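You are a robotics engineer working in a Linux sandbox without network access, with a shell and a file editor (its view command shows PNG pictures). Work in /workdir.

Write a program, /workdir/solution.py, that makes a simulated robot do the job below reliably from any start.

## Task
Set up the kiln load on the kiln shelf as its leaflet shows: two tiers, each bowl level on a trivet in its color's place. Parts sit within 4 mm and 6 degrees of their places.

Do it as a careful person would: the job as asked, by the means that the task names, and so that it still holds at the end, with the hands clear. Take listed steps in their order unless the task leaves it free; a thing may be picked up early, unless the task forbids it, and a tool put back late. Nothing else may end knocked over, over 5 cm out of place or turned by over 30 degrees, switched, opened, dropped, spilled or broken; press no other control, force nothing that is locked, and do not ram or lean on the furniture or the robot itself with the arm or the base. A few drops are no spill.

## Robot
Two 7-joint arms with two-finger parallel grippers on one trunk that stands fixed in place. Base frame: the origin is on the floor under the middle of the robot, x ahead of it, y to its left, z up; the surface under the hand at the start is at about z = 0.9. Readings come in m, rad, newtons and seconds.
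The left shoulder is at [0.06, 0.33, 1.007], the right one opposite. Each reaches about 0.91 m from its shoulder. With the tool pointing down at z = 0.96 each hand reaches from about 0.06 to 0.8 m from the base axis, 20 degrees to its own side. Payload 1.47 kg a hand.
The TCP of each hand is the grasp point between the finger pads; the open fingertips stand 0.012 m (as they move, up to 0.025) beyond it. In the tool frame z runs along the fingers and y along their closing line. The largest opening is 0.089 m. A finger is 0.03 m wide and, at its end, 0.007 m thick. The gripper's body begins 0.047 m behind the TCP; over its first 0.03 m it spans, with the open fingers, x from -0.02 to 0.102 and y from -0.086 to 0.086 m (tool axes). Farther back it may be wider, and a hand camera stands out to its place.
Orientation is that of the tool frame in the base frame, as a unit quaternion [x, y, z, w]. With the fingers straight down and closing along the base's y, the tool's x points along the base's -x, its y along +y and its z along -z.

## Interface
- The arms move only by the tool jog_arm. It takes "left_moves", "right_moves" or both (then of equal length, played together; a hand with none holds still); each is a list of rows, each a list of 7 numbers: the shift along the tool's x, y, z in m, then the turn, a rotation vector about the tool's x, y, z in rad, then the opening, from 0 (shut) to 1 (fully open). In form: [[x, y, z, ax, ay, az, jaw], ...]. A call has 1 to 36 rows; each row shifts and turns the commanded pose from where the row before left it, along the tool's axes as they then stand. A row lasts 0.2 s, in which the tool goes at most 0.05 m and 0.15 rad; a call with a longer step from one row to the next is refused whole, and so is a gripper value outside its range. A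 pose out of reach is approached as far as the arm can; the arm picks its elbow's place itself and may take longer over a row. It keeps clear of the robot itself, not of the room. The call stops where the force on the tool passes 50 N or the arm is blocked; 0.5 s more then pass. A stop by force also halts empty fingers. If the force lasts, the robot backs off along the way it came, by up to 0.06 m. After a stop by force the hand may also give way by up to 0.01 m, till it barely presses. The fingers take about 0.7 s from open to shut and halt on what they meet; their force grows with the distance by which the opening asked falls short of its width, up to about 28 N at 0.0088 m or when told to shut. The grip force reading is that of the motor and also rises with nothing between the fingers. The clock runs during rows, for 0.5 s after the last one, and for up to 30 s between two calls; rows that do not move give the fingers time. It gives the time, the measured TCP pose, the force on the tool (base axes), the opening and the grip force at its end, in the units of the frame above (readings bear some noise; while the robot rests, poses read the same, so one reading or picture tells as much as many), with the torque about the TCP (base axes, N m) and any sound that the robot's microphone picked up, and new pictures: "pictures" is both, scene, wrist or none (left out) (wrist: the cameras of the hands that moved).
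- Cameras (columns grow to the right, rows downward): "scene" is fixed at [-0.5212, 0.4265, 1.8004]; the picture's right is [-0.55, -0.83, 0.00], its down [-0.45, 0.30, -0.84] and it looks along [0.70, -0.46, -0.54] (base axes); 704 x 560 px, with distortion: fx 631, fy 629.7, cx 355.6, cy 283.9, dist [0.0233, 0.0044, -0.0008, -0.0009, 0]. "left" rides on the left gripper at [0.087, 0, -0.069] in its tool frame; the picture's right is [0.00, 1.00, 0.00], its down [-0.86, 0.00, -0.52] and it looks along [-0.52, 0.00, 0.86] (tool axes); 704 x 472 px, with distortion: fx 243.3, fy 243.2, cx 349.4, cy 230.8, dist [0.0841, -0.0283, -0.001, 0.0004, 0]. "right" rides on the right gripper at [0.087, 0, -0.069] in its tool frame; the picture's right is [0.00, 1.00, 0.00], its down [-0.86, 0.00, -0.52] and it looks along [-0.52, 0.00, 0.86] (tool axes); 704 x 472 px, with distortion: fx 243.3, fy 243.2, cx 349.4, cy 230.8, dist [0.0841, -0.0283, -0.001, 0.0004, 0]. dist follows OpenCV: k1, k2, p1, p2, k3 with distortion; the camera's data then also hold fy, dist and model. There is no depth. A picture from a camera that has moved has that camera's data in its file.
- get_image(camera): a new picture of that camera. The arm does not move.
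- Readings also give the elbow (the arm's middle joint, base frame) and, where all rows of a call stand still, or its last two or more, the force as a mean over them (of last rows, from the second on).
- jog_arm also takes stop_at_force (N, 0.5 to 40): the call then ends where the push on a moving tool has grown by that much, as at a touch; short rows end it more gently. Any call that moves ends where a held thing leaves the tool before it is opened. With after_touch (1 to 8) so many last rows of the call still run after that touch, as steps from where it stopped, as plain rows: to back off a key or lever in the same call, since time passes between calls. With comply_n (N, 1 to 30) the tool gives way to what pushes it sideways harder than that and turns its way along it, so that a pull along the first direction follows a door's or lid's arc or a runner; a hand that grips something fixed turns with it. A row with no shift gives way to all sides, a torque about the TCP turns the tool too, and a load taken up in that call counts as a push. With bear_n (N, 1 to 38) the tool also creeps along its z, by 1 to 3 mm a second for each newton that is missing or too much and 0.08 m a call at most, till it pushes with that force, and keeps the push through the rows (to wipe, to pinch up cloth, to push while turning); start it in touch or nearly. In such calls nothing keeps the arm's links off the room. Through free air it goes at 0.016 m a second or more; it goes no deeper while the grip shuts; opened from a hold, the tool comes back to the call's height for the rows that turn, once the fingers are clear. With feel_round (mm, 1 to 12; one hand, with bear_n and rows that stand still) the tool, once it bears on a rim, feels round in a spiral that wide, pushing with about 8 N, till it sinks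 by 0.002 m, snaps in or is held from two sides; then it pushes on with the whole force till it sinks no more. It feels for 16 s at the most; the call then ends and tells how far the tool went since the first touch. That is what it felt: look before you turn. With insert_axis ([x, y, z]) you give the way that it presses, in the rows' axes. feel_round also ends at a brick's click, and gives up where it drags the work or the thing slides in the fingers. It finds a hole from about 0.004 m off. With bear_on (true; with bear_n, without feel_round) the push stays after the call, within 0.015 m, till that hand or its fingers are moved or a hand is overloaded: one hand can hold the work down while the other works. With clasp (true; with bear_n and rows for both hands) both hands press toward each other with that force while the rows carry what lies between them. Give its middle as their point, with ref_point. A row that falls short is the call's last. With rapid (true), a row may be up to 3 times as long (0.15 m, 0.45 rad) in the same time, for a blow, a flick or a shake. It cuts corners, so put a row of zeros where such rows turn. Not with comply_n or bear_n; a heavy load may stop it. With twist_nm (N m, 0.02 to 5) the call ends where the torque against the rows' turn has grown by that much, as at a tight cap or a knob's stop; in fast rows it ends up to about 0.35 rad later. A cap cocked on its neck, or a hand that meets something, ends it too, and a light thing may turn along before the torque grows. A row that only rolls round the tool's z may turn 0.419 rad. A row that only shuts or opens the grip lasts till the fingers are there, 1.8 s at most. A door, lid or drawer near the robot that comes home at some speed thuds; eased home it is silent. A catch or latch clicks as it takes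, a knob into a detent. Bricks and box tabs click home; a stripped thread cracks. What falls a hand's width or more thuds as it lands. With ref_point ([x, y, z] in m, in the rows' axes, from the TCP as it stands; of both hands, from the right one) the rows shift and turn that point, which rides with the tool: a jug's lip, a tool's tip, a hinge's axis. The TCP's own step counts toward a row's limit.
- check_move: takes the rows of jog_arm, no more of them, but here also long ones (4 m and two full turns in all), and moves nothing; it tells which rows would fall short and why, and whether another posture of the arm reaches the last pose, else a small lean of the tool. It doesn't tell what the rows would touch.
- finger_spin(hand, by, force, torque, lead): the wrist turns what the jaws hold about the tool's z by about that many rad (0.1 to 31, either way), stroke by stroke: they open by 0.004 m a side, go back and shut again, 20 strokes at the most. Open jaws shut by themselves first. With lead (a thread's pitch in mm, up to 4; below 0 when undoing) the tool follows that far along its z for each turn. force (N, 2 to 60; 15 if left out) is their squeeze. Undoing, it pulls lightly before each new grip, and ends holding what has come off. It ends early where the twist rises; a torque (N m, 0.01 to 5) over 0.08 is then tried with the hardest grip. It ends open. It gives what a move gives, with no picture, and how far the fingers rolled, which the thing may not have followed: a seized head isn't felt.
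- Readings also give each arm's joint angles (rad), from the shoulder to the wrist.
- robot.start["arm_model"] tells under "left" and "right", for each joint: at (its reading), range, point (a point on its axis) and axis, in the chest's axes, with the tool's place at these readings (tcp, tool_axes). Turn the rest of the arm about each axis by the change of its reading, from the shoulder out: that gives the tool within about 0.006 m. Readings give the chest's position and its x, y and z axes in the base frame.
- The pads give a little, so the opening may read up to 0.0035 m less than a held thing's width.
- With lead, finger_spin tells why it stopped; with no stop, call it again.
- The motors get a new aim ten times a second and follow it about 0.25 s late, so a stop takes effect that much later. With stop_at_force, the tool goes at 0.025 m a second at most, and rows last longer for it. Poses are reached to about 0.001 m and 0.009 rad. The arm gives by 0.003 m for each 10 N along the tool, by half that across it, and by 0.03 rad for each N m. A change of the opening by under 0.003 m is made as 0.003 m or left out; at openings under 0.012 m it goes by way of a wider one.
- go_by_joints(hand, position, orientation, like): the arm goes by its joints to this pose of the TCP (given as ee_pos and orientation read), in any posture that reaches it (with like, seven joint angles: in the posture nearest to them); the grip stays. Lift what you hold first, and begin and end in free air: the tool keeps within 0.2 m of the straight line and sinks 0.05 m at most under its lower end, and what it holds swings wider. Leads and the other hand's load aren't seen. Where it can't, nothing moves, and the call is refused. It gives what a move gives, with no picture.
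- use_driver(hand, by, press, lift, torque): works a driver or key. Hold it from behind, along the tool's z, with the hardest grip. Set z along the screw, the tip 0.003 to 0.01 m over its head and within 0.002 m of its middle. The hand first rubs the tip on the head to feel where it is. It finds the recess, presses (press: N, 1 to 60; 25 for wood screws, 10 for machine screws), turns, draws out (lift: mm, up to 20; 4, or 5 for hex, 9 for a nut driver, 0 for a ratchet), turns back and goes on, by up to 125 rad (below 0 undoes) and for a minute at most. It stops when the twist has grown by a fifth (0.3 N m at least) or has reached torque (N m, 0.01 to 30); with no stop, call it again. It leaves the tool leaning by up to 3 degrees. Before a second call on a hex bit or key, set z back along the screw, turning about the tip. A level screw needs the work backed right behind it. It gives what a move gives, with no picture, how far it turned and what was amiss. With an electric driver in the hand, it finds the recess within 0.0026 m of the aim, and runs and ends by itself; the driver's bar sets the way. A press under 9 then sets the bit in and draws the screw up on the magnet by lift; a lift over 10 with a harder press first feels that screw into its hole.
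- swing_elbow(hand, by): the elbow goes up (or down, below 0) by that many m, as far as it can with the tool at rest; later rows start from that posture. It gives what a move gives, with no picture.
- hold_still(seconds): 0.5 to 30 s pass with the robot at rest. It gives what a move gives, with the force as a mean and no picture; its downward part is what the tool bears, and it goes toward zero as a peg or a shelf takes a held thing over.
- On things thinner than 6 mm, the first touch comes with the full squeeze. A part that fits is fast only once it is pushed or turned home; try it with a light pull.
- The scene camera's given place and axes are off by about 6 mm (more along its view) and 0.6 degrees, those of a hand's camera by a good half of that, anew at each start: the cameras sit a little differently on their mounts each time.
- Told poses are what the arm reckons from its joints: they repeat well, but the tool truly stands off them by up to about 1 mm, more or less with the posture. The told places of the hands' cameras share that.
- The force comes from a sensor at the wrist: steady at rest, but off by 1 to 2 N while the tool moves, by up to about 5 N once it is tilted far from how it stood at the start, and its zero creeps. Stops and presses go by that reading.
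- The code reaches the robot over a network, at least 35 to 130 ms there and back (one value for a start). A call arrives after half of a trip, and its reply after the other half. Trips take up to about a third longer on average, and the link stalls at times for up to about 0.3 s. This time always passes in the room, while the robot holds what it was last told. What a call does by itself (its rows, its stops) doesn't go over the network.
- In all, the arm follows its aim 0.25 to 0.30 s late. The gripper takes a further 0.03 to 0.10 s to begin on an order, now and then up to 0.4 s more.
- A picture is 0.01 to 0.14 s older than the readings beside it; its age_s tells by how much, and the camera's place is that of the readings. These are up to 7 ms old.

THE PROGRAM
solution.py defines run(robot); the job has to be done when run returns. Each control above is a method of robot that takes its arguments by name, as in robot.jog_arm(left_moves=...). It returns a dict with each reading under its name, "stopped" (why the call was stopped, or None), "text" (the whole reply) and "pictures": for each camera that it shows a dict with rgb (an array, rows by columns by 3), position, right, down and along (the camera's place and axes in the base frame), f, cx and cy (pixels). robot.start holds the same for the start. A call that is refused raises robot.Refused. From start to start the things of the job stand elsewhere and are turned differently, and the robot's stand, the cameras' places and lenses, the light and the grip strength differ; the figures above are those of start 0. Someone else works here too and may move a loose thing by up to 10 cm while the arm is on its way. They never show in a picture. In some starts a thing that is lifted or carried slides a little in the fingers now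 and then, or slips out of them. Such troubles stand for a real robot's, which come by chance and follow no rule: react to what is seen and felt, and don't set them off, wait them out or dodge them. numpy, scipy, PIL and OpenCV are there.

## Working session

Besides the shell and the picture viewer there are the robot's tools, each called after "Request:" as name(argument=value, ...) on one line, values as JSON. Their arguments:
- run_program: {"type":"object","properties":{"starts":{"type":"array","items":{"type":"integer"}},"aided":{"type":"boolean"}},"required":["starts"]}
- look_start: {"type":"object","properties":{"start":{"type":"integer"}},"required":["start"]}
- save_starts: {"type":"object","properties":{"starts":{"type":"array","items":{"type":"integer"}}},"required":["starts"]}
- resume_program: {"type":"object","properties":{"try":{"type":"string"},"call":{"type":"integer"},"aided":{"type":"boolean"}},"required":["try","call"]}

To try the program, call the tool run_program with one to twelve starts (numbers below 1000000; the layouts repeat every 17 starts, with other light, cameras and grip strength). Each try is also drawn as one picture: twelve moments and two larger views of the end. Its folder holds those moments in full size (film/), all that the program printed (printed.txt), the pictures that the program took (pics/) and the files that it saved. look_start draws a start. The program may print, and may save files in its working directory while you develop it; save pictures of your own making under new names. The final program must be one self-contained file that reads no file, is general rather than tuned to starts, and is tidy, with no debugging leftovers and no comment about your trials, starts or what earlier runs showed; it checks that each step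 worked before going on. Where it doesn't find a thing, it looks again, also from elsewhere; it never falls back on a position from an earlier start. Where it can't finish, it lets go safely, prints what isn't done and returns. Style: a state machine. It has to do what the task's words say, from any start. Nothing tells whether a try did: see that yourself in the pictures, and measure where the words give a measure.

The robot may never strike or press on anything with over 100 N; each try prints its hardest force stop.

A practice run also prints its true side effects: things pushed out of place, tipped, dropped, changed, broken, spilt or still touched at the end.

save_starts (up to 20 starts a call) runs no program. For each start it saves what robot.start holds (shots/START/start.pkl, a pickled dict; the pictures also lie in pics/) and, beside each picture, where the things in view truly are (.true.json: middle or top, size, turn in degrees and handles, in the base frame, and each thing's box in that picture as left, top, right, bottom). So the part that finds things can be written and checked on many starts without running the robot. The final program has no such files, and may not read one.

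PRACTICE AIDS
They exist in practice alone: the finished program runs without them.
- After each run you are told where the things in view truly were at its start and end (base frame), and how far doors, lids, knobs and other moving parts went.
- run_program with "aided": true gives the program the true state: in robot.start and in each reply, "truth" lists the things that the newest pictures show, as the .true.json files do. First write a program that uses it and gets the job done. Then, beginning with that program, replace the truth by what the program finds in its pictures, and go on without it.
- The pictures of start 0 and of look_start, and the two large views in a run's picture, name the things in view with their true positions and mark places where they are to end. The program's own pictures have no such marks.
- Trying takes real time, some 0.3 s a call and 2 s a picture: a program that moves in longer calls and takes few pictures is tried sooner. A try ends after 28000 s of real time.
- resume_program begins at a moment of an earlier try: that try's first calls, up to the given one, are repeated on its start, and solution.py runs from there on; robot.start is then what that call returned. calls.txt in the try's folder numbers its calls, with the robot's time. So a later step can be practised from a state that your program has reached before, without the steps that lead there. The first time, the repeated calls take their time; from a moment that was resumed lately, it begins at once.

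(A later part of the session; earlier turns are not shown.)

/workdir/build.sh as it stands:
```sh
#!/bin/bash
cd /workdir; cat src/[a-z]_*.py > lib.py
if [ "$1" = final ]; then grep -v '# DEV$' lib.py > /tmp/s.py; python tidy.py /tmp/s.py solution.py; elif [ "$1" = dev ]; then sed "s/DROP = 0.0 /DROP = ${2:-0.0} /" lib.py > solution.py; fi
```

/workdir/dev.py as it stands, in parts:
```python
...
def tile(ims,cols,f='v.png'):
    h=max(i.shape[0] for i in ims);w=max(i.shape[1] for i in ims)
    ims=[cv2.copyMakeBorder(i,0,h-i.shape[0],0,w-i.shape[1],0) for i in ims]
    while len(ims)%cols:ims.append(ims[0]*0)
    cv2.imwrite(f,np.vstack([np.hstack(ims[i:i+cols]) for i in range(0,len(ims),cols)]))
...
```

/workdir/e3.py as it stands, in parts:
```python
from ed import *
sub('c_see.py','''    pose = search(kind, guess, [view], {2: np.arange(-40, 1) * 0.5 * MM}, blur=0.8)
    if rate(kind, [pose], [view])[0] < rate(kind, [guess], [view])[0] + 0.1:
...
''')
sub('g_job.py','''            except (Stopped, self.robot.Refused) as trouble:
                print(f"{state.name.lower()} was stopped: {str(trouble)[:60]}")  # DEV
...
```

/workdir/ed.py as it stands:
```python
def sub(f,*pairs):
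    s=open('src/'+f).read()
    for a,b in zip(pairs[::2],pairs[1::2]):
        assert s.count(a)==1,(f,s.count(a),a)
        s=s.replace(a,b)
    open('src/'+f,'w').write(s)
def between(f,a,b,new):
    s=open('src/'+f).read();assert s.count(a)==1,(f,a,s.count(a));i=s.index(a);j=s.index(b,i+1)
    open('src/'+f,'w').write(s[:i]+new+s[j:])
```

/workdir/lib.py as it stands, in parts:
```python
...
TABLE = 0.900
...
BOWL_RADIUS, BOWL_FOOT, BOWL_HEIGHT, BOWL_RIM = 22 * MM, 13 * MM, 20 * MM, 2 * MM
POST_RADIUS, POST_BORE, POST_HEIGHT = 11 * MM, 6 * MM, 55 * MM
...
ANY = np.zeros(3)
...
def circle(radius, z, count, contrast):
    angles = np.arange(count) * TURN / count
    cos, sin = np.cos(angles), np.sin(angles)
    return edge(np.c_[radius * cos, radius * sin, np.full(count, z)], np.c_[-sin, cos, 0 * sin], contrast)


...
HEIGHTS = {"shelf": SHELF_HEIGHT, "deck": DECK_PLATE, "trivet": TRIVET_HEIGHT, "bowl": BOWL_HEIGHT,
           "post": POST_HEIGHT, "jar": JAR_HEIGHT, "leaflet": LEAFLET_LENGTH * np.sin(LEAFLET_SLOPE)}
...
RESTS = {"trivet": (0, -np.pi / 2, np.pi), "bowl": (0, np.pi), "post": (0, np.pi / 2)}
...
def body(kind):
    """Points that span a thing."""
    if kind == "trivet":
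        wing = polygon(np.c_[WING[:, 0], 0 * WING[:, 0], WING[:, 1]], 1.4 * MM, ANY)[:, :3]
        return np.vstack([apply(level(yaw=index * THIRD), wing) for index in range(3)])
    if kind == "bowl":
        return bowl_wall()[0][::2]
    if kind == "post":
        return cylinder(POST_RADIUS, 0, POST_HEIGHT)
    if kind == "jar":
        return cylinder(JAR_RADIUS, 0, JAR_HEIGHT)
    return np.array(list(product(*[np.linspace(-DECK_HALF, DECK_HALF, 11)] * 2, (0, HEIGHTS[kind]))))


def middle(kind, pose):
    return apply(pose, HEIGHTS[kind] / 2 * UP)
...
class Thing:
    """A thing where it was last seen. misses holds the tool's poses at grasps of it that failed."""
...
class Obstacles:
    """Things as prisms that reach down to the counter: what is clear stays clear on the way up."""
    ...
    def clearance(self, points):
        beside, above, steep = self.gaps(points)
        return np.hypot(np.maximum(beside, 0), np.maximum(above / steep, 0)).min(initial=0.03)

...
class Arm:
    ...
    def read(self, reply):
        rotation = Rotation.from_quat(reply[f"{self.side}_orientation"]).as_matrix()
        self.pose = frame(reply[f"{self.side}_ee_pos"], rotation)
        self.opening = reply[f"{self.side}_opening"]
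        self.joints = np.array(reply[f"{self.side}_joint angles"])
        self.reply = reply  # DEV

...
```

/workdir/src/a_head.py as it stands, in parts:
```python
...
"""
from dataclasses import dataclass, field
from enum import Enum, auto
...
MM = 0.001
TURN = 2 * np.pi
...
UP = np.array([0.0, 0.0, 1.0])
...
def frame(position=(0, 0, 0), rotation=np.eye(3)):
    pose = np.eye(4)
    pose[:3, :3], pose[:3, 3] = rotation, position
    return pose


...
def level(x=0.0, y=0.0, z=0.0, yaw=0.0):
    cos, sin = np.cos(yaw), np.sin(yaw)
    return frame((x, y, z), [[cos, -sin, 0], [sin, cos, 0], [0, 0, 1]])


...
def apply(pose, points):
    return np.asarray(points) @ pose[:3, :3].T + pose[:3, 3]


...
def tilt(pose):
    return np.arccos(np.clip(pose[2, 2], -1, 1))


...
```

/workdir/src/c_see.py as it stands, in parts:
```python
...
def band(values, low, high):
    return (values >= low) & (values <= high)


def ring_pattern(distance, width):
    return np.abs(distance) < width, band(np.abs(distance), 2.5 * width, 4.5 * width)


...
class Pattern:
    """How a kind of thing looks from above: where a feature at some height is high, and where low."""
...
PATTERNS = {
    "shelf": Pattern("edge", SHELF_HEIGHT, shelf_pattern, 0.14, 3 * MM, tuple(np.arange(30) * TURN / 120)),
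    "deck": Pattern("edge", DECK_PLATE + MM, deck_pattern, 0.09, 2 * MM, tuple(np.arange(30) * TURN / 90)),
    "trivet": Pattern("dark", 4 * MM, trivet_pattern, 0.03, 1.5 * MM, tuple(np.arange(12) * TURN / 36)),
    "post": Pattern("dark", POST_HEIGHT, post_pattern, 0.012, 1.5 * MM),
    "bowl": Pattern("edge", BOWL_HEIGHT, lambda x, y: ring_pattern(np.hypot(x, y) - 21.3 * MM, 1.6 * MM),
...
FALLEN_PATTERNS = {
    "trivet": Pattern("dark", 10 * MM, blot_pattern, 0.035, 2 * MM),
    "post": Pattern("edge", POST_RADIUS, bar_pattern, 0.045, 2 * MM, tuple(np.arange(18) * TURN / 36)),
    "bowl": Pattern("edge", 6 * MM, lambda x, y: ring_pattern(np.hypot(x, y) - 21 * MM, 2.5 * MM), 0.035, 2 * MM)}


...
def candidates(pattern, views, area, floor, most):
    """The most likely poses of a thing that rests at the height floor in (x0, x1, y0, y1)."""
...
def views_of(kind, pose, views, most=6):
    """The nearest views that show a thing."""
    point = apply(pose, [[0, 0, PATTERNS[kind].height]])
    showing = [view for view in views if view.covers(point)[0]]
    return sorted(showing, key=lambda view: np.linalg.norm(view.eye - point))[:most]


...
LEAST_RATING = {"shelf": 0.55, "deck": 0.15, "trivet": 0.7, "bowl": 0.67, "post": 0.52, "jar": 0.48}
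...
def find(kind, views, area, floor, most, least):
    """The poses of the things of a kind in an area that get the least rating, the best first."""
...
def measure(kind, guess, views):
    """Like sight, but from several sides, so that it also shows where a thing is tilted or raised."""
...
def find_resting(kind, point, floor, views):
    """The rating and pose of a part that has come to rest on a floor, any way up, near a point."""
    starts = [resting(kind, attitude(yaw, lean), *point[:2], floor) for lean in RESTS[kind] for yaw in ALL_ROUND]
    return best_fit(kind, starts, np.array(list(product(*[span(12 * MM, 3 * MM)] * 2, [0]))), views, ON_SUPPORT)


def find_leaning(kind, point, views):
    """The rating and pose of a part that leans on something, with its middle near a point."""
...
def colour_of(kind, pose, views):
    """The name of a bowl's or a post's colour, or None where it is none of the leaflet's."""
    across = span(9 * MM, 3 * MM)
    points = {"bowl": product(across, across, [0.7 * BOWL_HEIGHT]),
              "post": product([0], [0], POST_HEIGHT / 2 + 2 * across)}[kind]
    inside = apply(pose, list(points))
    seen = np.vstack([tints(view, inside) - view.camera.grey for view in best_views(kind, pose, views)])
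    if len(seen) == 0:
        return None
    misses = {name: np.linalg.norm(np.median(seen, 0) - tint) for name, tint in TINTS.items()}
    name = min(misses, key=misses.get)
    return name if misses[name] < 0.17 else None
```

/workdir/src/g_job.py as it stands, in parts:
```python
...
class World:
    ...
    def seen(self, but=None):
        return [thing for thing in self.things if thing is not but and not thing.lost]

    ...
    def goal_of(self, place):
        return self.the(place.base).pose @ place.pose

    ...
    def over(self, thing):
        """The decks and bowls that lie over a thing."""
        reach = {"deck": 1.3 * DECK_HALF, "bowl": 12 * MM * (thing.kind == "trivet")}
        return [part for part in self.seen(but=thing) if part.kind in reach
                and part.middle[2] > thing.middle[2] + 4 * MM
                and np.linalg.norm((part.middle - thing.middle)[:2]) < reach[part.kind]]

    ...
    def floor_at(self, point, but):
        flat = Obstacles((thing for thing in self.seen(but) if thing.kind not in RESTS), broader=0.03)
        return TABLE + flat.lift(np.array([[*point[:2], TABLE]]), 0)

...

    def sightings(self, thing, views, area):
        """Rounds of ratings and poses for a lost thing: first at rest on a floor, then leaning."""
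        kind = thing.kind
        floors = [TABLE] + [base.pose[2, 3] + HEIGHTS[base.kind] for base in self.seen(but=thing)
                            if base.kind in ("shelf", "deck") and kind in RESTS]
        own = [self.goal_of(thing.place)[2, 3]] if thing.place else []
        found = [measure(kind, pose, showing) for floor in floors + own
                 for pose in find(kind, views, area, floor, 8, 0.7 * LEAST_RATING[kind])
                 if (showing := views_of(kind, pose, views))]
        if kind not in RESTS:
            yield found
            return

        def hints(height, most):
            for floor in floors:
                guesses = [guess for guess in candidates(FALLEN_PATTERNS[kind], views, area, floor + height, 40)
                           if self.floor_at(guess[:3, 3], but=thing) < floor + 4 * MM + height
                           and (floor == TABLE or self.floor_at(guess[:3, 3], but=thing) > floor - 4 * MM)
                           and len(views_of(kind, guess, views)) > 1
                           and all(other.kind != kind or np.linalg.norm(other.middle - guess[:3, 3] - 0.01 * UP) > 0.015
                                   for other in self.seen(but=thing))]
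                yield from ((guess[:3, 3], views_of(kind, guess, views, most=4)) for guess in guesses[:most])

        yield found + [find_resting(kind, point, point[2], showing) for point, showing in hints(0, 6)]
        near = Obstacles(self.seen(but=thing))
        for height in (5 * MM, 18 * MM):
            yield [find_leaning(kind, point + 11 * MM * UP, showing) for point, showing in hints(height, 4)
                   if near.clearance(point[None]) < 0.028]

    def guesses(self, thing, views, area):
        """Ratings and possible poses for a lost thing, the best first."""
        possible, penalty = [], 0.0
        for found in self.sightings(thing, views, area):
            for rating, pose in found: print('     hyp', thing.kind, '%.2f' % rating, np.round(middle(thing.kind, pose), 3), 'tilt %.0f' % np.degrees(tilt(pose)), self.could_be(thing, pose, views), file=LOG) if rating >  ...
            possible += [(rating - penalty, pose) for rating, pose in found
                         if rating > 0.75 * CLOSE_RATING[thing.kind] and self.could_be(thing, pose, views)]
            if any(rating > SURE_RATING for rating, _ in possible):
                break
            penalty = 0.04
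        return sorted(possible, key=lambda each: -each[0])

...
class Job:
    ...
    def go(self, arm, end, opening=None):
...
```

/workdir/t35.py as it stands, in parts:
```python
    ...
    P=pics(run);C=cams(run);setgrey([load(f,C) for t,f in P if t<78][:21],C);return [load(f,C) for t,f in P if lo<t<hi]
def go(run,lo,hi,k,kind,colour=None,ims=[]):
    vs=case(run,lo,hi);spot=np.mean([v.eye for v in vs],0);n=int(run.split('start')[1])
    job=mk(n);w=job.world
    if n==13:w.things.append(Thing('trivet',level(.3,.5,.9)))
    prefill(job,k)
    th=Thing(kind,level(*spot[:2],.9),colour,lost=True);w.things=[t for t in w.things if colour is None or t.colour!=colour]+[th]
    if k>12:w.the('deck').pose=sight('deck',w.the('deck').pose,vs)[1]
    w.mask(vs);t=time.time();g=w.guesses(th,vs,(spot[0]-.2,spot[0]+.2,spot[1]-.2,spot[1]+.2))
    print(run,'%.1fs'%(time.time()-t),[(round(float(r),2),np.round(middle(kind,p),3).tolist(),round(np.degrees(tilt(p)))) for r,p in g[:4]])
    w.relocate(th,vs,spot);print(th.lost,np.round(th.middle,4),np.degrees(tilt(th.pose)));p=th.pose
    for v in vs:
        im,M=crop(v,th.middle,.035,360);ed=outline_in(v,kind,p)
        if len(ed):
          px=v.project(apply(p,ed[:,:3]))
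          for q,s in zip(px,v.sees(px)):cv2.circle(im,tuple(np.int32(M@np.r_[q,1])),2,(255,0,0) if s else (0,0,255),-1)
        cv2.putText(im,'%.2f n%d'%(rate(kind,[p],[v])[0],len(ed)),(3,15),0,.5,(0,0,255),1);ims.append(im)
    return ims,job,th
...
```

```bash
cd /workdir && python - <<'E'
from ed import *
sub('c_see.py','''    points = {"bowl": product(across, across, [0.7 * BOWL_HEIGHT]),
              "post": product([0], [0], POST_HEIGHT / 2 + 2 * across)}[kind]
    inside = apply(pose, list(points))
''','''    if kind == "post":
        points = list(product([0], [0], POST_HEIGHT / 2 + 2 * across))
    elif tilt(pose) < 2:
        points = list(product(across, across, [0.7 * BOWL_HEIGHT]))
    else:
        points = circle(18 * MM, 0.7 * BOWL_HEIGHT, 24, ANY)[:, :3]
    inside = apply(pose, points)
''','''    "trivet": Pattern("dark", 10 * MM, blot_pattern, 0.035, 2 * MM),
    "post": Pattern("edge", POST_RADIUS, bar_pattern, 0.045, 2 * MM, tuple(np.arange(18) * TURN / 36)),
    "bowl": Pattern("edge", 6 * MM, lambda x, y: ring_pattern(np.hypot(x, y) - 21 * MM, 2.5 * MM), 0.035, 2 * MM)}
''','''    "trivet": [Pattern("dark", 10 * MM, blot_pattern, 0.035, 2 * MM), replace(PATTERNS["trivet"], height=16 * MM)],
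    "post": [Pattern("edge", POST_RADIUS, bar_pattern, 0.045, 2 * MM, tuple(np.arange(18) * TURN / 36))],
    "bowl": [Pattern("edge", 6 * MM, lambda x, y: ring_pattern(np.hypot(x, y) - 21 * MM, 2.5 * MM), 0.035, 2 * MM)]}
''')
sub('a_head.py','dataclass, field','dataclass, field, replace')
between('g_job.py','    def sightings(','    def guesses(','''    def hints(self, thing, views, area, floor, height, most):
        """Points at a height over a floor where the pictures may show a lost part that has fallen."""
        twins = [other.middle - 0.01 * UP for other in self.seen(but=thing) if other.kind == thing.kind]
        for pattern in FALLEN_PATTERNS[thing.kind]:
            points = (guess[:3, 3] for guess in candidates(pattern, views, area, floor + height, 40))
            yield from islice((point for point in points
                               if band(self.floor_at(point, but=thing) - floor, -4 * MM, 4 * MM + height)
                               and len(views_of(thing.kind, frame(point), views)) > 1
                               and all(np.linalg.norm(twin - point) > 0.015 for twin in twins)), most)

    def sightings(self, thing, views, area):
        """Rounds of ratings and poses for a lost thing: upright, fallen, leaning, and on top of a part."""
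        kind, others = thing.kind, self.seen(but=thing)
        floors = [TABLE] + [base.pose[2, 3] + HEIGHTS[base.kind] for base in others
                            if base.kind in ("shelf", "deck") and kind in RESTS]
        own = [self.goal_of(thing.place)[2, 3]] if thing.place else []
        found = [measure(kind, pose, showing) for floor in floors + own
                 for pose in find(kind, views, area, floor, 8, 0.7 * LEAST_RATING[kind])
                 if (showing := views_of(kind, pose, views))]
        if kind not in RESTS:
            yield found
            return

        def showing(point):
            return views_of(kind, frame(point), views, most=4)

        def leaning_at(points):
            return [find_leaning(kind, point + 11 * MM * UP, showing(point)) for point in points
                    if len(showing(point)) > 1]

        yield found + [find_resting(kind, point, floor, showing(point)) for floor in floors
                       for point in self.hints(thing, views, area, floor, 0, 6)]
        for height in (5 * MM, 18 * MM):
            yield leaning_at(point for floor in floors for point in self.hints(thing, views, area, floor, height, 4)
                             if Obstacles(others).clearance(point[None]) < 0.028)
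        tops = [part.middle + 5 * MM * UP for part in others if part.kind in ("bowl", "trivet") and not self.over(part)]
        yield leaning_at(sorted(tops, key=lambda top: np.linalg.norm((top - thing.middle)[:2]))[:4])

''')
E
./build.sh; python - <<'E'
s=open('t35.py').read()
s=s.replace("def go(run,lo,hi,k,kind,colour=None,ims=[]):","def go(run,lo,hi,k,kind,colour=None,at=None,ims=[],gone=None):").replace("th=Thing(kind,level(*spot[:2],.9)","th=Thing(kind,level(*(at or spot[:2]),.9)")
open('t35.py','w').write(s)
E
cat > t39.py <<'E'
from t35 import *
go('019_start16',1037,1053,16,'bowl','orange',(.629,-.325))
go('019_start14',124,143,1,'trivet',None,(.395,-.098))
go('018_start8',347,363,6,'bowl','green',(.383,.038))
tile(go('019_start11',620,637,11,'post',None,(.39,-.255))[0],4)
E
python t39.py
```

```text
019_start16 3.2s [(0.87, [0.699, -0.396, 0.91], 180), (0.52, [0.472, -0.266, 0.91], 0)]
False [ 0.6989 -0.3961  0.9103] 179.99999914622634
019_start14 7.4s [(0.91, [0.297, -0.08, 0.91], 180)]
False [ 0.2972 -0.08    0.9101] 179.99999914622634
018_start8 13.2s [(0.84, [0.387, 0.05, 0.929], 56), (0.64, [0.388, 0.056, 0.924], 5), (0.63, [0.388, 0.054, 0.921], 0), (0.6, [0.382, 0.046, 0.921], 0)]
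False [0.3871 0.0497 0.9291] 56.021869382625184
019_start11 6.7s [(0.56, [0.425, -0.225, 0.941], 63), (0.54, [0.527, -0.376, 0.929], 37), (0.49, [0.39, -0.273, 0.911], 90)]
True [ 0.39   -0.255   0.9275] 0.0
```

View /workdir/v.png

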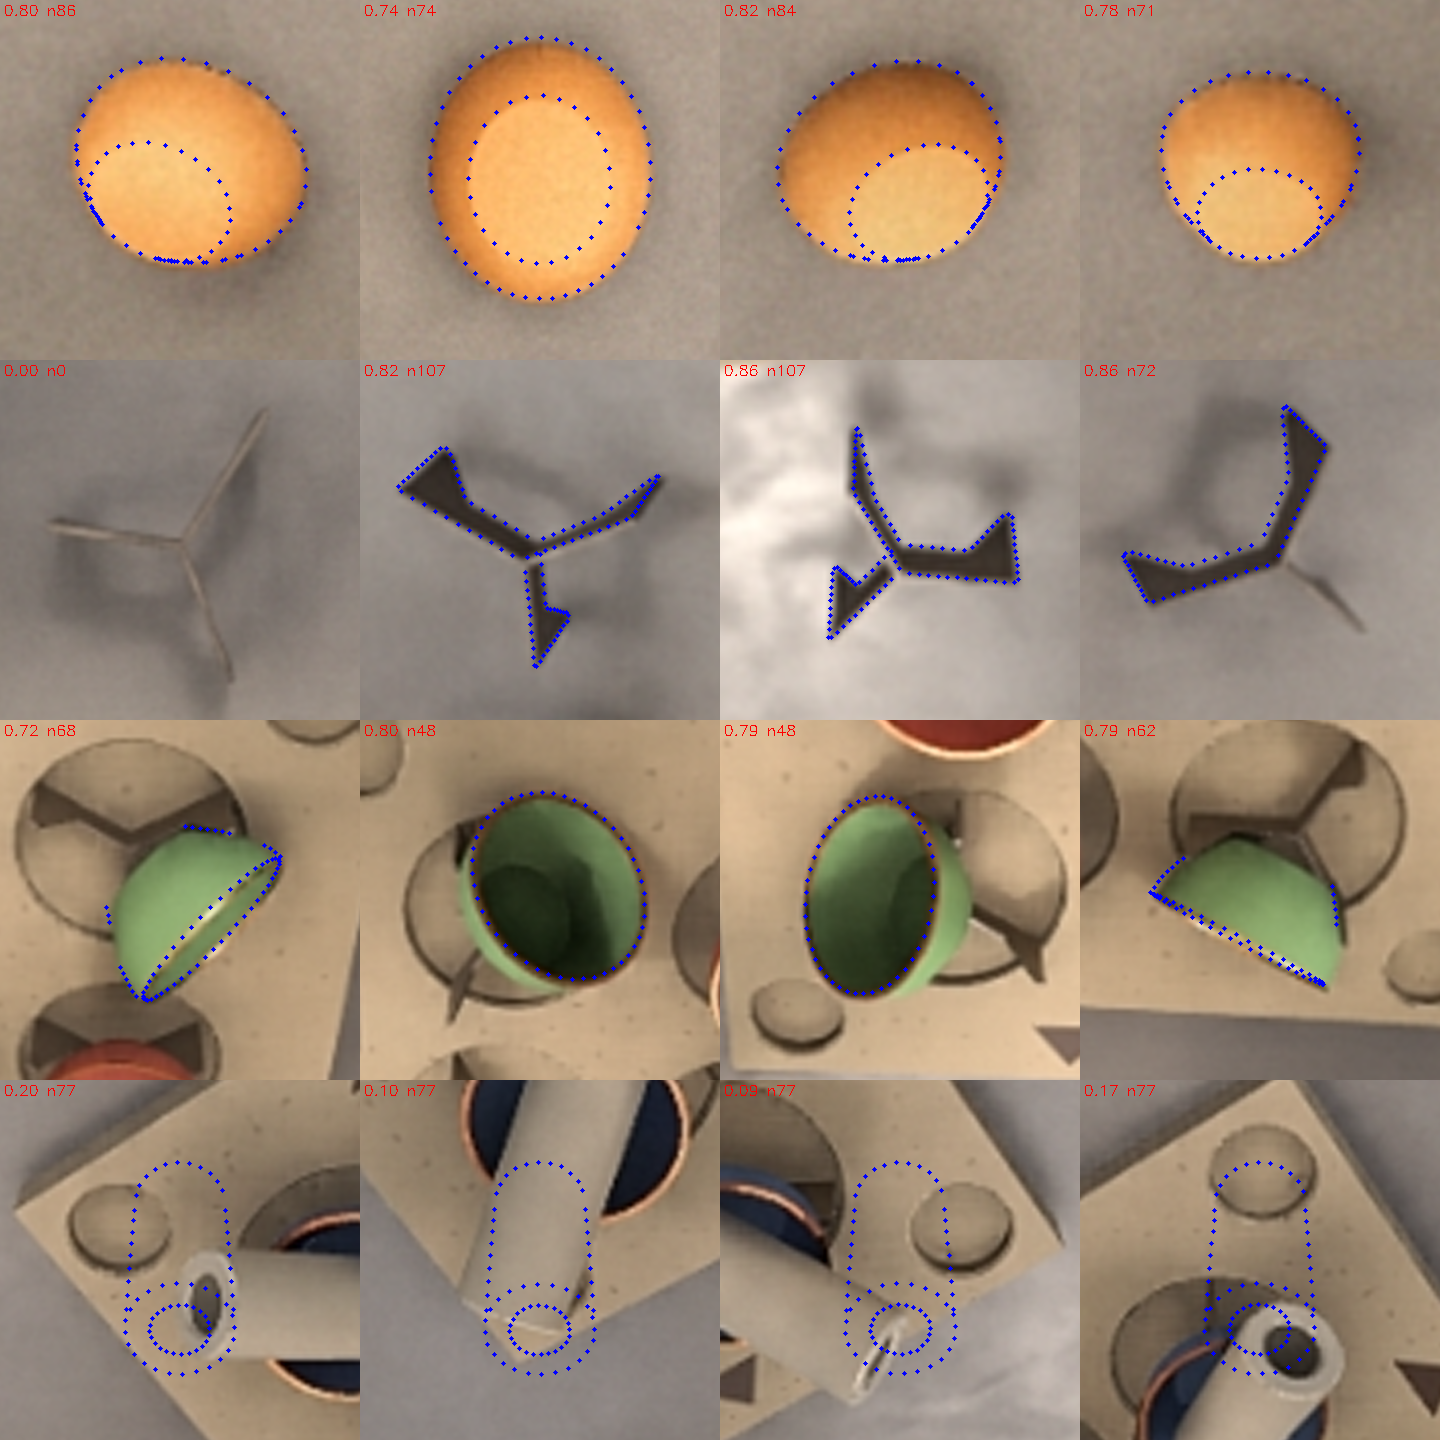

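```bash
cd /workdir && wc -l src/*.py && cat build.sh && cat src/a_head.py src/b_shapes.py
```

```text
   94 src/a_head.py
  236 src/b_shapes.py
  485 src/c_see.py
  122 src/d_world.py
  142 src/e_arm.py
  233 src/f_plan.py
  679 src/g_job.py
 1991 total
#!/bin/bash
cd /workdir; cat src/[a-z]_*.py > lib.py
if [ "$1" = final ]; then grep -v '# DEV$' lib.py > /tmp/s.py; python tidy.py /tmp/s.py solution.py; elif [ "$1" = dev ]; then sed "s/DROP = 0.0 /DROP = ${2:-0.0} /" lib.py > solution.py; fi
"""Set up a two-tier kiln load on the kiln shelf, as its leaflet shows.

Every thing is found by fitting its outline to the pictures of the hand cameras. A state machine
then fills the leaflet's places in order: it plans a grasp, looks, picks, looks at the part in the
hand, sets it down by touch and checks the result. Lengths are in metres, angles in radians.
"""
from dataclasses import dataclass, field, replace
from enum import Enum, auto
from functools import cached_property, lru_cache
from itertools import islice, product

import cv2
import numpy as np
from numpy.lib.stride_tricks import sliding_window_view
from scipy.ndimage import maximum_filter
from scipy.spatial.transform import Rotation
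from scipy.special import ndtr

LOG = open('log.txt', 'w', buffering=1); DROP = 0.0  # DEV
MM = 0.001
TURN = 2 * np.pi
THIRD = TURN / 3
ALL_ROUND = np.arange(24) * TURN / 24
THREE_WAYS = np.arange(3) * THIRD
UP = np.array([0.0, 0.0, 1.0])


# ------------------------------------------------------------------------------------------------
# Frames
# ------------------------------------------------------------------------------------------------

def frame(position=(0, 0, 0), rotation=np.eye(3)):
    pose = np.eye(4)
    pose[:3, :3], pose[:3, 3] = rotation, position
    return pose


def spin(vector):
    return Rotation.from_rotvec(vector).as_matrix()


def level(x=0.0, y=0.0, z=0.0, yaw=0.0):
    cos, sin = np.cos(yaw), np.sin(yaw)
    return frame((x, y, z), [[cos, -sin, 0], [sin, cos, 0], [0, 0, 1]])


def attitude(yaw, lean, twirl=0.0):
    """A rotation that leans the z axis toward yaw, after a twirl about it."""
    return Rotation.from_euler("ZYZ", [yaw, lean, twirl]).as_matrix()


def inverse(pose):
    return frame(-pose[:3, :3].T @ pose[:3, 3], pose[:3, :3].T)


def apply(pose, points):
    return np.asarray(points) @ pose[:3, :3].T + pose[:3, 3]


def raised(pose, height):
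    return frame(height * UP) @ pose


def nudged(pose, step, axes=np.eye(3)):
    """The pose, shifted by step[:3] and turned about its origin by step[3:], in the given axes."""
    return frame(pose[:3, 3] + axes @ step[:3], spin(axes @ step[3:]) @ pose[:3, :3])


def heading(pose):
    return np.arctan2(pose[1, 0], pose[0, 0])


def tilt(pose):
    return np.arccos(np.clip(pose[2, 2], -1, 1))


def apart(first, second):
    """The horizontal distance between two poses."""
    return np.linalg.norm(first[:2, 3] - second[:2, 3])


def wrap(angle, period=TURN):
    return (angle + period / 2) % period - period / 2


def unit(vectors):
    return vectors / (np.linalg.norm(vectors, axis=-1, keepdims=True) + 1e-12)


def span(half, step):
    """Values from -half to half, zero among them."""
    count = int(round(half / step))
    return np.arange(-count, count + 1) * step


# ------------------------------------------------------------------------------------------------
# The things: sizes and outlines. The origin of each lies in the middle of its underside.
# ------------------------------------------------------------------------------------------------

TABLE = 0.900
SHELF_HALF, SHELF_HEIGHT, POCKET_DEPTH, SOCKET_DEPTH = 90 * MM, 14 * MM, 3 * MM, 5 * MM
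DECK_HALF, DECK_PLATE, DECK_RING, KNOB_RADIUS, KNOB_TOP = 86 * MM, 10.7 * MM, 27.5 * MM, 7 * MM, 40 * MM
DECK_RINGS = [48 * MM * np.array([np.cos(k * THIRD), np.sin(k * THIRD)]) for k in range(3)]
DECK_DOTS = (np.arange(24) - 11.5) * 6.83 * MM
PIN_LENGTH = 9 * MM
WING = np.array([[1, 0], [25, 0], [25, 20], [23.5, 20], [15, 8], [1, 8]]) * MM
WING_THICKNESS, TRIVET_HEIGHT, TRIVET_SEAT = 1.4 * MM, 20 * MM, 8 * MM
BOWL_RADIUS, BOWL_FOOT, BOWL_HEIGHT, BOWL_RIM = 22 * MM, 13 * MM, 20 * MM, 2 * MM
POST_RADIUS, POST_BORE, POST_HEIGHT = 11 * MM, 6 * MM, 55 * MM
JAR_RADIUS, JAR_HEIGHT = 50 * MM, 125 * MM
LEAFLET_WIDTH, LEAFLET_LENGTH, LEAFLET_SLOPE = 0.425, 0.302, np.radians(60)

# Red and blue against green, as logarithms.
TINTS = {"green": (-0.27, -0.34), "blue": (-0.26, 0.36), "red": (0.64, -0.11), "yellow": (0.11, -0.64),
         "orange": (0.40, -0.52), "purple": (0.26, 0.31), "white": (0.0, -0.03)}

# What grows toward the left of an edge, as weights of red, green and blue; ANY is any change.
LIGHT = np.ones(3) / 3
DARK = -LIGHT
TAN = np.array([0.7, 0.7, -0.4])
ANY = np.zeros(3)
COPPER = np.array([0.8, -0.1, -0.5])


def edge(points, tangents, contrast):
    """Rows of point, tangent and contrast."""
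    return np.hstack([points, np.broadcast_to(tangents, points.shape),
                      np.broadcast_to(contrast, points.shape)])


def line(start, end, step, contrast):
    start, end = np.asarray(start, float), np.asarray(end, float)
    count = max(1, int(np.linalg.norm(end - start) / step))
    shares = (np.arange(count)[:, None] + 0.5) / count
    return edge(start + shares * (end - start), unit(end - start), contrast)


def polygon(corners, step, contrast):
    return np.vstack([line(a, b, step, contrast) for a, b in zip(corners, np.roll(corners, -1, 0))])


def square(half, z, step, contrast):
    return polygon([(-half, -half, z), (half, -half, z), (half, half, z), (-half, half, z)], step, contrast)


def circle(radius, z, count, contrast):
    angles = np.arange(count) * TURN / count
    cos, sin = np.cos(angles), np.sin(angles)
    return edge(np.c_[radius * cos, radius * sin, np.full(count, z)], np.c_[-sin, cos, 0 * sin], contrast)


def facing(ring, eye, radius):
    """Which points of a ring round the z axis lie on the side of a cylinder that the eye sees."""
    return ring[:, :2] @ eye[:2] > radius ** 2


def flanks(radius, low, high, eye, step):
    """The two lines that bound a cylinder round the z axis, as the eye sees it."""
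    distance = np.hypot(*eye[:2])
    if distance < 1.5 * radius:
        return np.zeros((0, 9))
    angles = np.arctan2(eye[1], eye[0]) + np.array([-1, 1]) * np.arccos(radius / distance)
    feet = radius * np.c_[np.cos(angles), np.sin(angles)]
    return np.vstack([line((*foot, low), (*foot, high), step, ANY) for foot in feet])


@lru_cache
def shelf_edges():
    mark = np.array([[-72, -10.6, 14], [-72, 10.6, 14], [-84.5, 0, 14]]) * MM
    return np.vstack([square(SHELF_HALF, SHELF_HEIGHT, 5 * MM, TAN), polygon(mark, 1.5 * MM, DARK)])


@lru_cache
def deck_edges():
    dot = circle(1.25 * MM, DECK_PLATE, 4, DARK)
    dots = [dot[index % 4] + np.r_[x, y, np.zeros(7)]
            for index, (x, y) in enumerate(product(DECK_DOTS, DECK_DOTS[:-1]))
            if np.hypot(x, y) > 15 * MM]
    return np.vstack([dots, square(DECK_HALF, DECK_PLATE, 5 * MM, ANY)])


def trivet_edges(eye):
    faces = []
    for index in range(3):
        wing = level(yaw=index * THIRD)
        side = np.sign(wing[:3, 1] @ eye)
        if abs(wing[:3, 1] @ eye) < 0.12 * np.linalg.norm(eye):
            continue
        corners = apply(wing, np.c_[WING[:, 0], np.full(len(WING), side * WING_THICKNESS / 2), WING[:, 1]])
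        faces += [line(a, b, 2 * MM, side * LIGHT) for a, b in zip(corners, corners[1:])]
    return np.vstack(faces) if faces else np.zeros((0, 9))


@lru_cache
def bowl_wall():
    """Points on the outside of a bowl, and the normals there."""
    phase, angle = (grid.ravel() for grid in np.meshgrid(np.linspace(0, np.pi / 2, 15), np.arange(48) * TURN / 48))
    bulge = BOWL_RADIUS - BOWL_FOOT
    radius, outward = BOWL_FOOT + bulge * np.sin(phase), np.c_[np.cos(angle), np.sin(angle)]
    rise = BOWL_HEIGHT / (np.pi / 2)
    return np.c_[radius[:, None] * outward, rise * phase], unit(np.c_[rise * outward, -bulge * np.cos(phase)])


def bowl_edges(eye):
    rim = circle(BOWL_RADIUS - 0.7 * MM, BOWL_HEIGHT, 48, ANY)
    if eye[2] > 0.5 * np.linalg.norm(eye):
        return rim
    points, normals = bowl_wall()
    rays = unit(eye - points)
    grazing = np.abs((rays * normals).sum(1)) < 0.035
    contour = edge(points[grazing], unit(np.cross(normals, rays)[grazing]), ANY)
    if eye[2] < BOWL_HEIGHT:
        rim = circle(BOWL_RADIUS, BOWL_HEIGHT - 0.3 * MM, 32, ANY)
        rim = rim[facing(rim, eye, BOWL_RADIUS)]
    return np.vstack([rim, contour] + [circle(BOWL_FOOT, 0, 28, ANY)] * int(eye[2] < 0))


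def post_edges(eye):
    edges = [flanks(POST_RADIUS, 3 * MM, POST_HEIGHT - 3 * MM, eye, 5 * MM)]
    for z, side in ((0, -1), (POST_HEIGHT, 1)):
        ring = circle(POST_RADIUS, z, 24, ANY)
        if side * (eye[2] - z) > 0.4 * np.linalg.norm(eye):
            edges += [ring, circle(POST_BORE, z, 24, side * DARK)]
        else:
            edges.append(ring[facing(ring, eye, POST_RADIUS)])
    return np.vstack(edges)


def jar_edges(eye):
    lid = circle(JAR_RADIUS, JAR_HEIGHT, 60, ANY)
    return np.vstack([lid[~facing(lid, eye, JAR_RADIUS)], flanks(JAR_RADIUS, 0.02, 0.09, eye, 8 * MM)])


def leaflet_edges(eye):
    half = LEAFLET_WIDTH / 2
    back, top = LEAFLET_LENGTH * np.cos(LEAFLET_SLOPE), LEAFLET_LENGTH * np.sin(LEAFLET_SLOPE)
    return polygon([(0, half, 0), (0, -half, 0), (back, -half, top), (back, half, top)], 10 * MM, LIGHT)


OUTLINES = {"shelf": lambda eye: shelf_edges(), "deck": lambda eye: deck_edges(), "trivet": trivet_edges,
            "bowl": bowl_edges, "post": post_edges, "jar": jar_edges, "leaflet": leaflet_edges}
HEIGHTS = {"shelf": SHELF_HEIGHT, "deck": DECK_PLATE, "trivet": TRIVET_HEIGHT, "bowl": BOWL_HEIGHT,
           "post": POST_HEIGHT, "jar": JAR_HEIGHT, "leaflet": LEAFLET_LENGTH * np.sin(LEAFLET_SLOPE)}
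# How far a part leans when it is at rest on a flat floor.
RESTS = {"trivet": (0, -np.pi / 2, np.pi), "bowl": (0, np.pi), "post": (0, np.pi / 2)}


def cylinder(radius, low, high):
    return np.vstack([circle(radius, z, 16, ANY)[:, :3] for z in np.linspace(low, high, 6)])


@lru_cache
def body(kind):
    """Points that span a thing."""
    if kind == "trivet":
        wing = polygon(np.c_[WING[:, 0], 0 * WING[:, 0], WING[:, 1]], 1.4 * MM, ANY)[:, :3]
        return np.vstack([apply(level(yaw=index * THIRD), wing) for index in range(3)])
    if kind == "bowl":
        return bowl_wall()[0][::2]
    if kind == "post":
        return cylinder(POST_RADIUS, 0, POST_HEIGHT)
    if kind == "jar":
        return cylinder(JAR_RADIUS, 0, JAR_HEIGHT)
    return np.array(list(product(*[np.linspace(-DECK_HALF, DECK_HALF, 11)] * 2, (0, HEIGHTS[kind]))))


def middle(kind, pose):
    return apply(pose, HEIGHTS[kind] / 2 * UP)


def lowest(kind, pose):
    return apply(pose, body(kind))[:, 2].min()


def resting(kind, rotation, x, y, floor):
    """The pose of a part that is turned like this and rests on a floor, with its middle over x and y."""
    pose = frame(rotation=rotation)
    return frame(np.r_[(x, y) - middle(kind, pose)[:2], floor - lowest(kind, pose)], rotation)


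# ------------------------------------------------------------------------------------------------
# The hand's shape, in the tool frame
# ------------------------------------------------------------------------------------------------

FULL_OPENING = 0.089


def fingertip(opening):
    """How far the fingertips stand beyond the TCP."""
    return np.sqrt(0.055 ** 2 - (opening / 2 - 0.0089) ** 2) - 0.0295


def block(low, high):
    """The eight corners of a block, from its near and far face, each (x0, x1, y0, y1, z)."""
    return np.array([(x, y, face[4]) for face in (low, high) for x in face[:2] for y in face[2:4]])


def finger_blocks(opening):
    inner, tip = opening / 2 / MM, fingertip(opening) / MM
    finger = [block((-15.5, 15.5, inner, inner + 7, tip), (-15.5, 15.5, inner, inner + 7, tip - 17)),
              block((-15.5, 15.5, inner, inner + 12, tip - 17), (-15.5, 15.5, inner, inner + 14, tip - 38)),
              block((-18, 18, inner, inner + 17, tip - 38), (-20, 20, inner, inner + 48, tip - 62)),
              block((-20, 20, inner, inner + 48, tip - 62), (-20, 20, 10, min(86, inner + 50), -60))]
    return [corners * (MM, side * MM, MM) for corners in finger for side in (1, -1)]


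PALM_BLOCKS = [MM * corners for corners in (
    block((-20, 20, -52, 52, -47), (-38, 38, -52, 52, -77)),
    block((-38, 38, -52, 52, -77), (-38, 38, -52, 52, -150)),
    block((-61, -38, -25, 25, -80), (-61, -38, -25, 25, -118)),
    block((-45, 45, -45, 45, -150), (-45, 45, -45, 45, -290)),
    block((75, 105, -17, 17, -60), (75, 105, -17, 17, -100)),
    block((38, 105, -17, 17, -100), (38, 45, -17, 17, -125)))]


def skin(corners, step):
    """Points on the faces of a block."""
    cube = corners.reshape(2, 2, 2, 3)
    sizes = [np.linalg.norm(np.diff(cube, axis=axis), axis=-1).max() for axis in range(3)]
    shares = np.array(list(product(*(np.linspace(0, 1, int(size / step) + 2) for size in sizes))))
    shares = shares[np.isin(shares, (0, 1)).any(1)]
    weights = np.stack([1 - shares, shares], -1)
    return np.einsum("ni,nj,nk,ijkd->nd", weights[:, 0], weights[:, 1], weights[:, 2], cube)


@lru_cache
def hand_points(opening):
    return np.vstack([skin(corners, 11 * MM) for corners in finger_blocks(opening)]
                     + [skin(corners, 20 * MM) for corners in PALM_BLOCKS])
```

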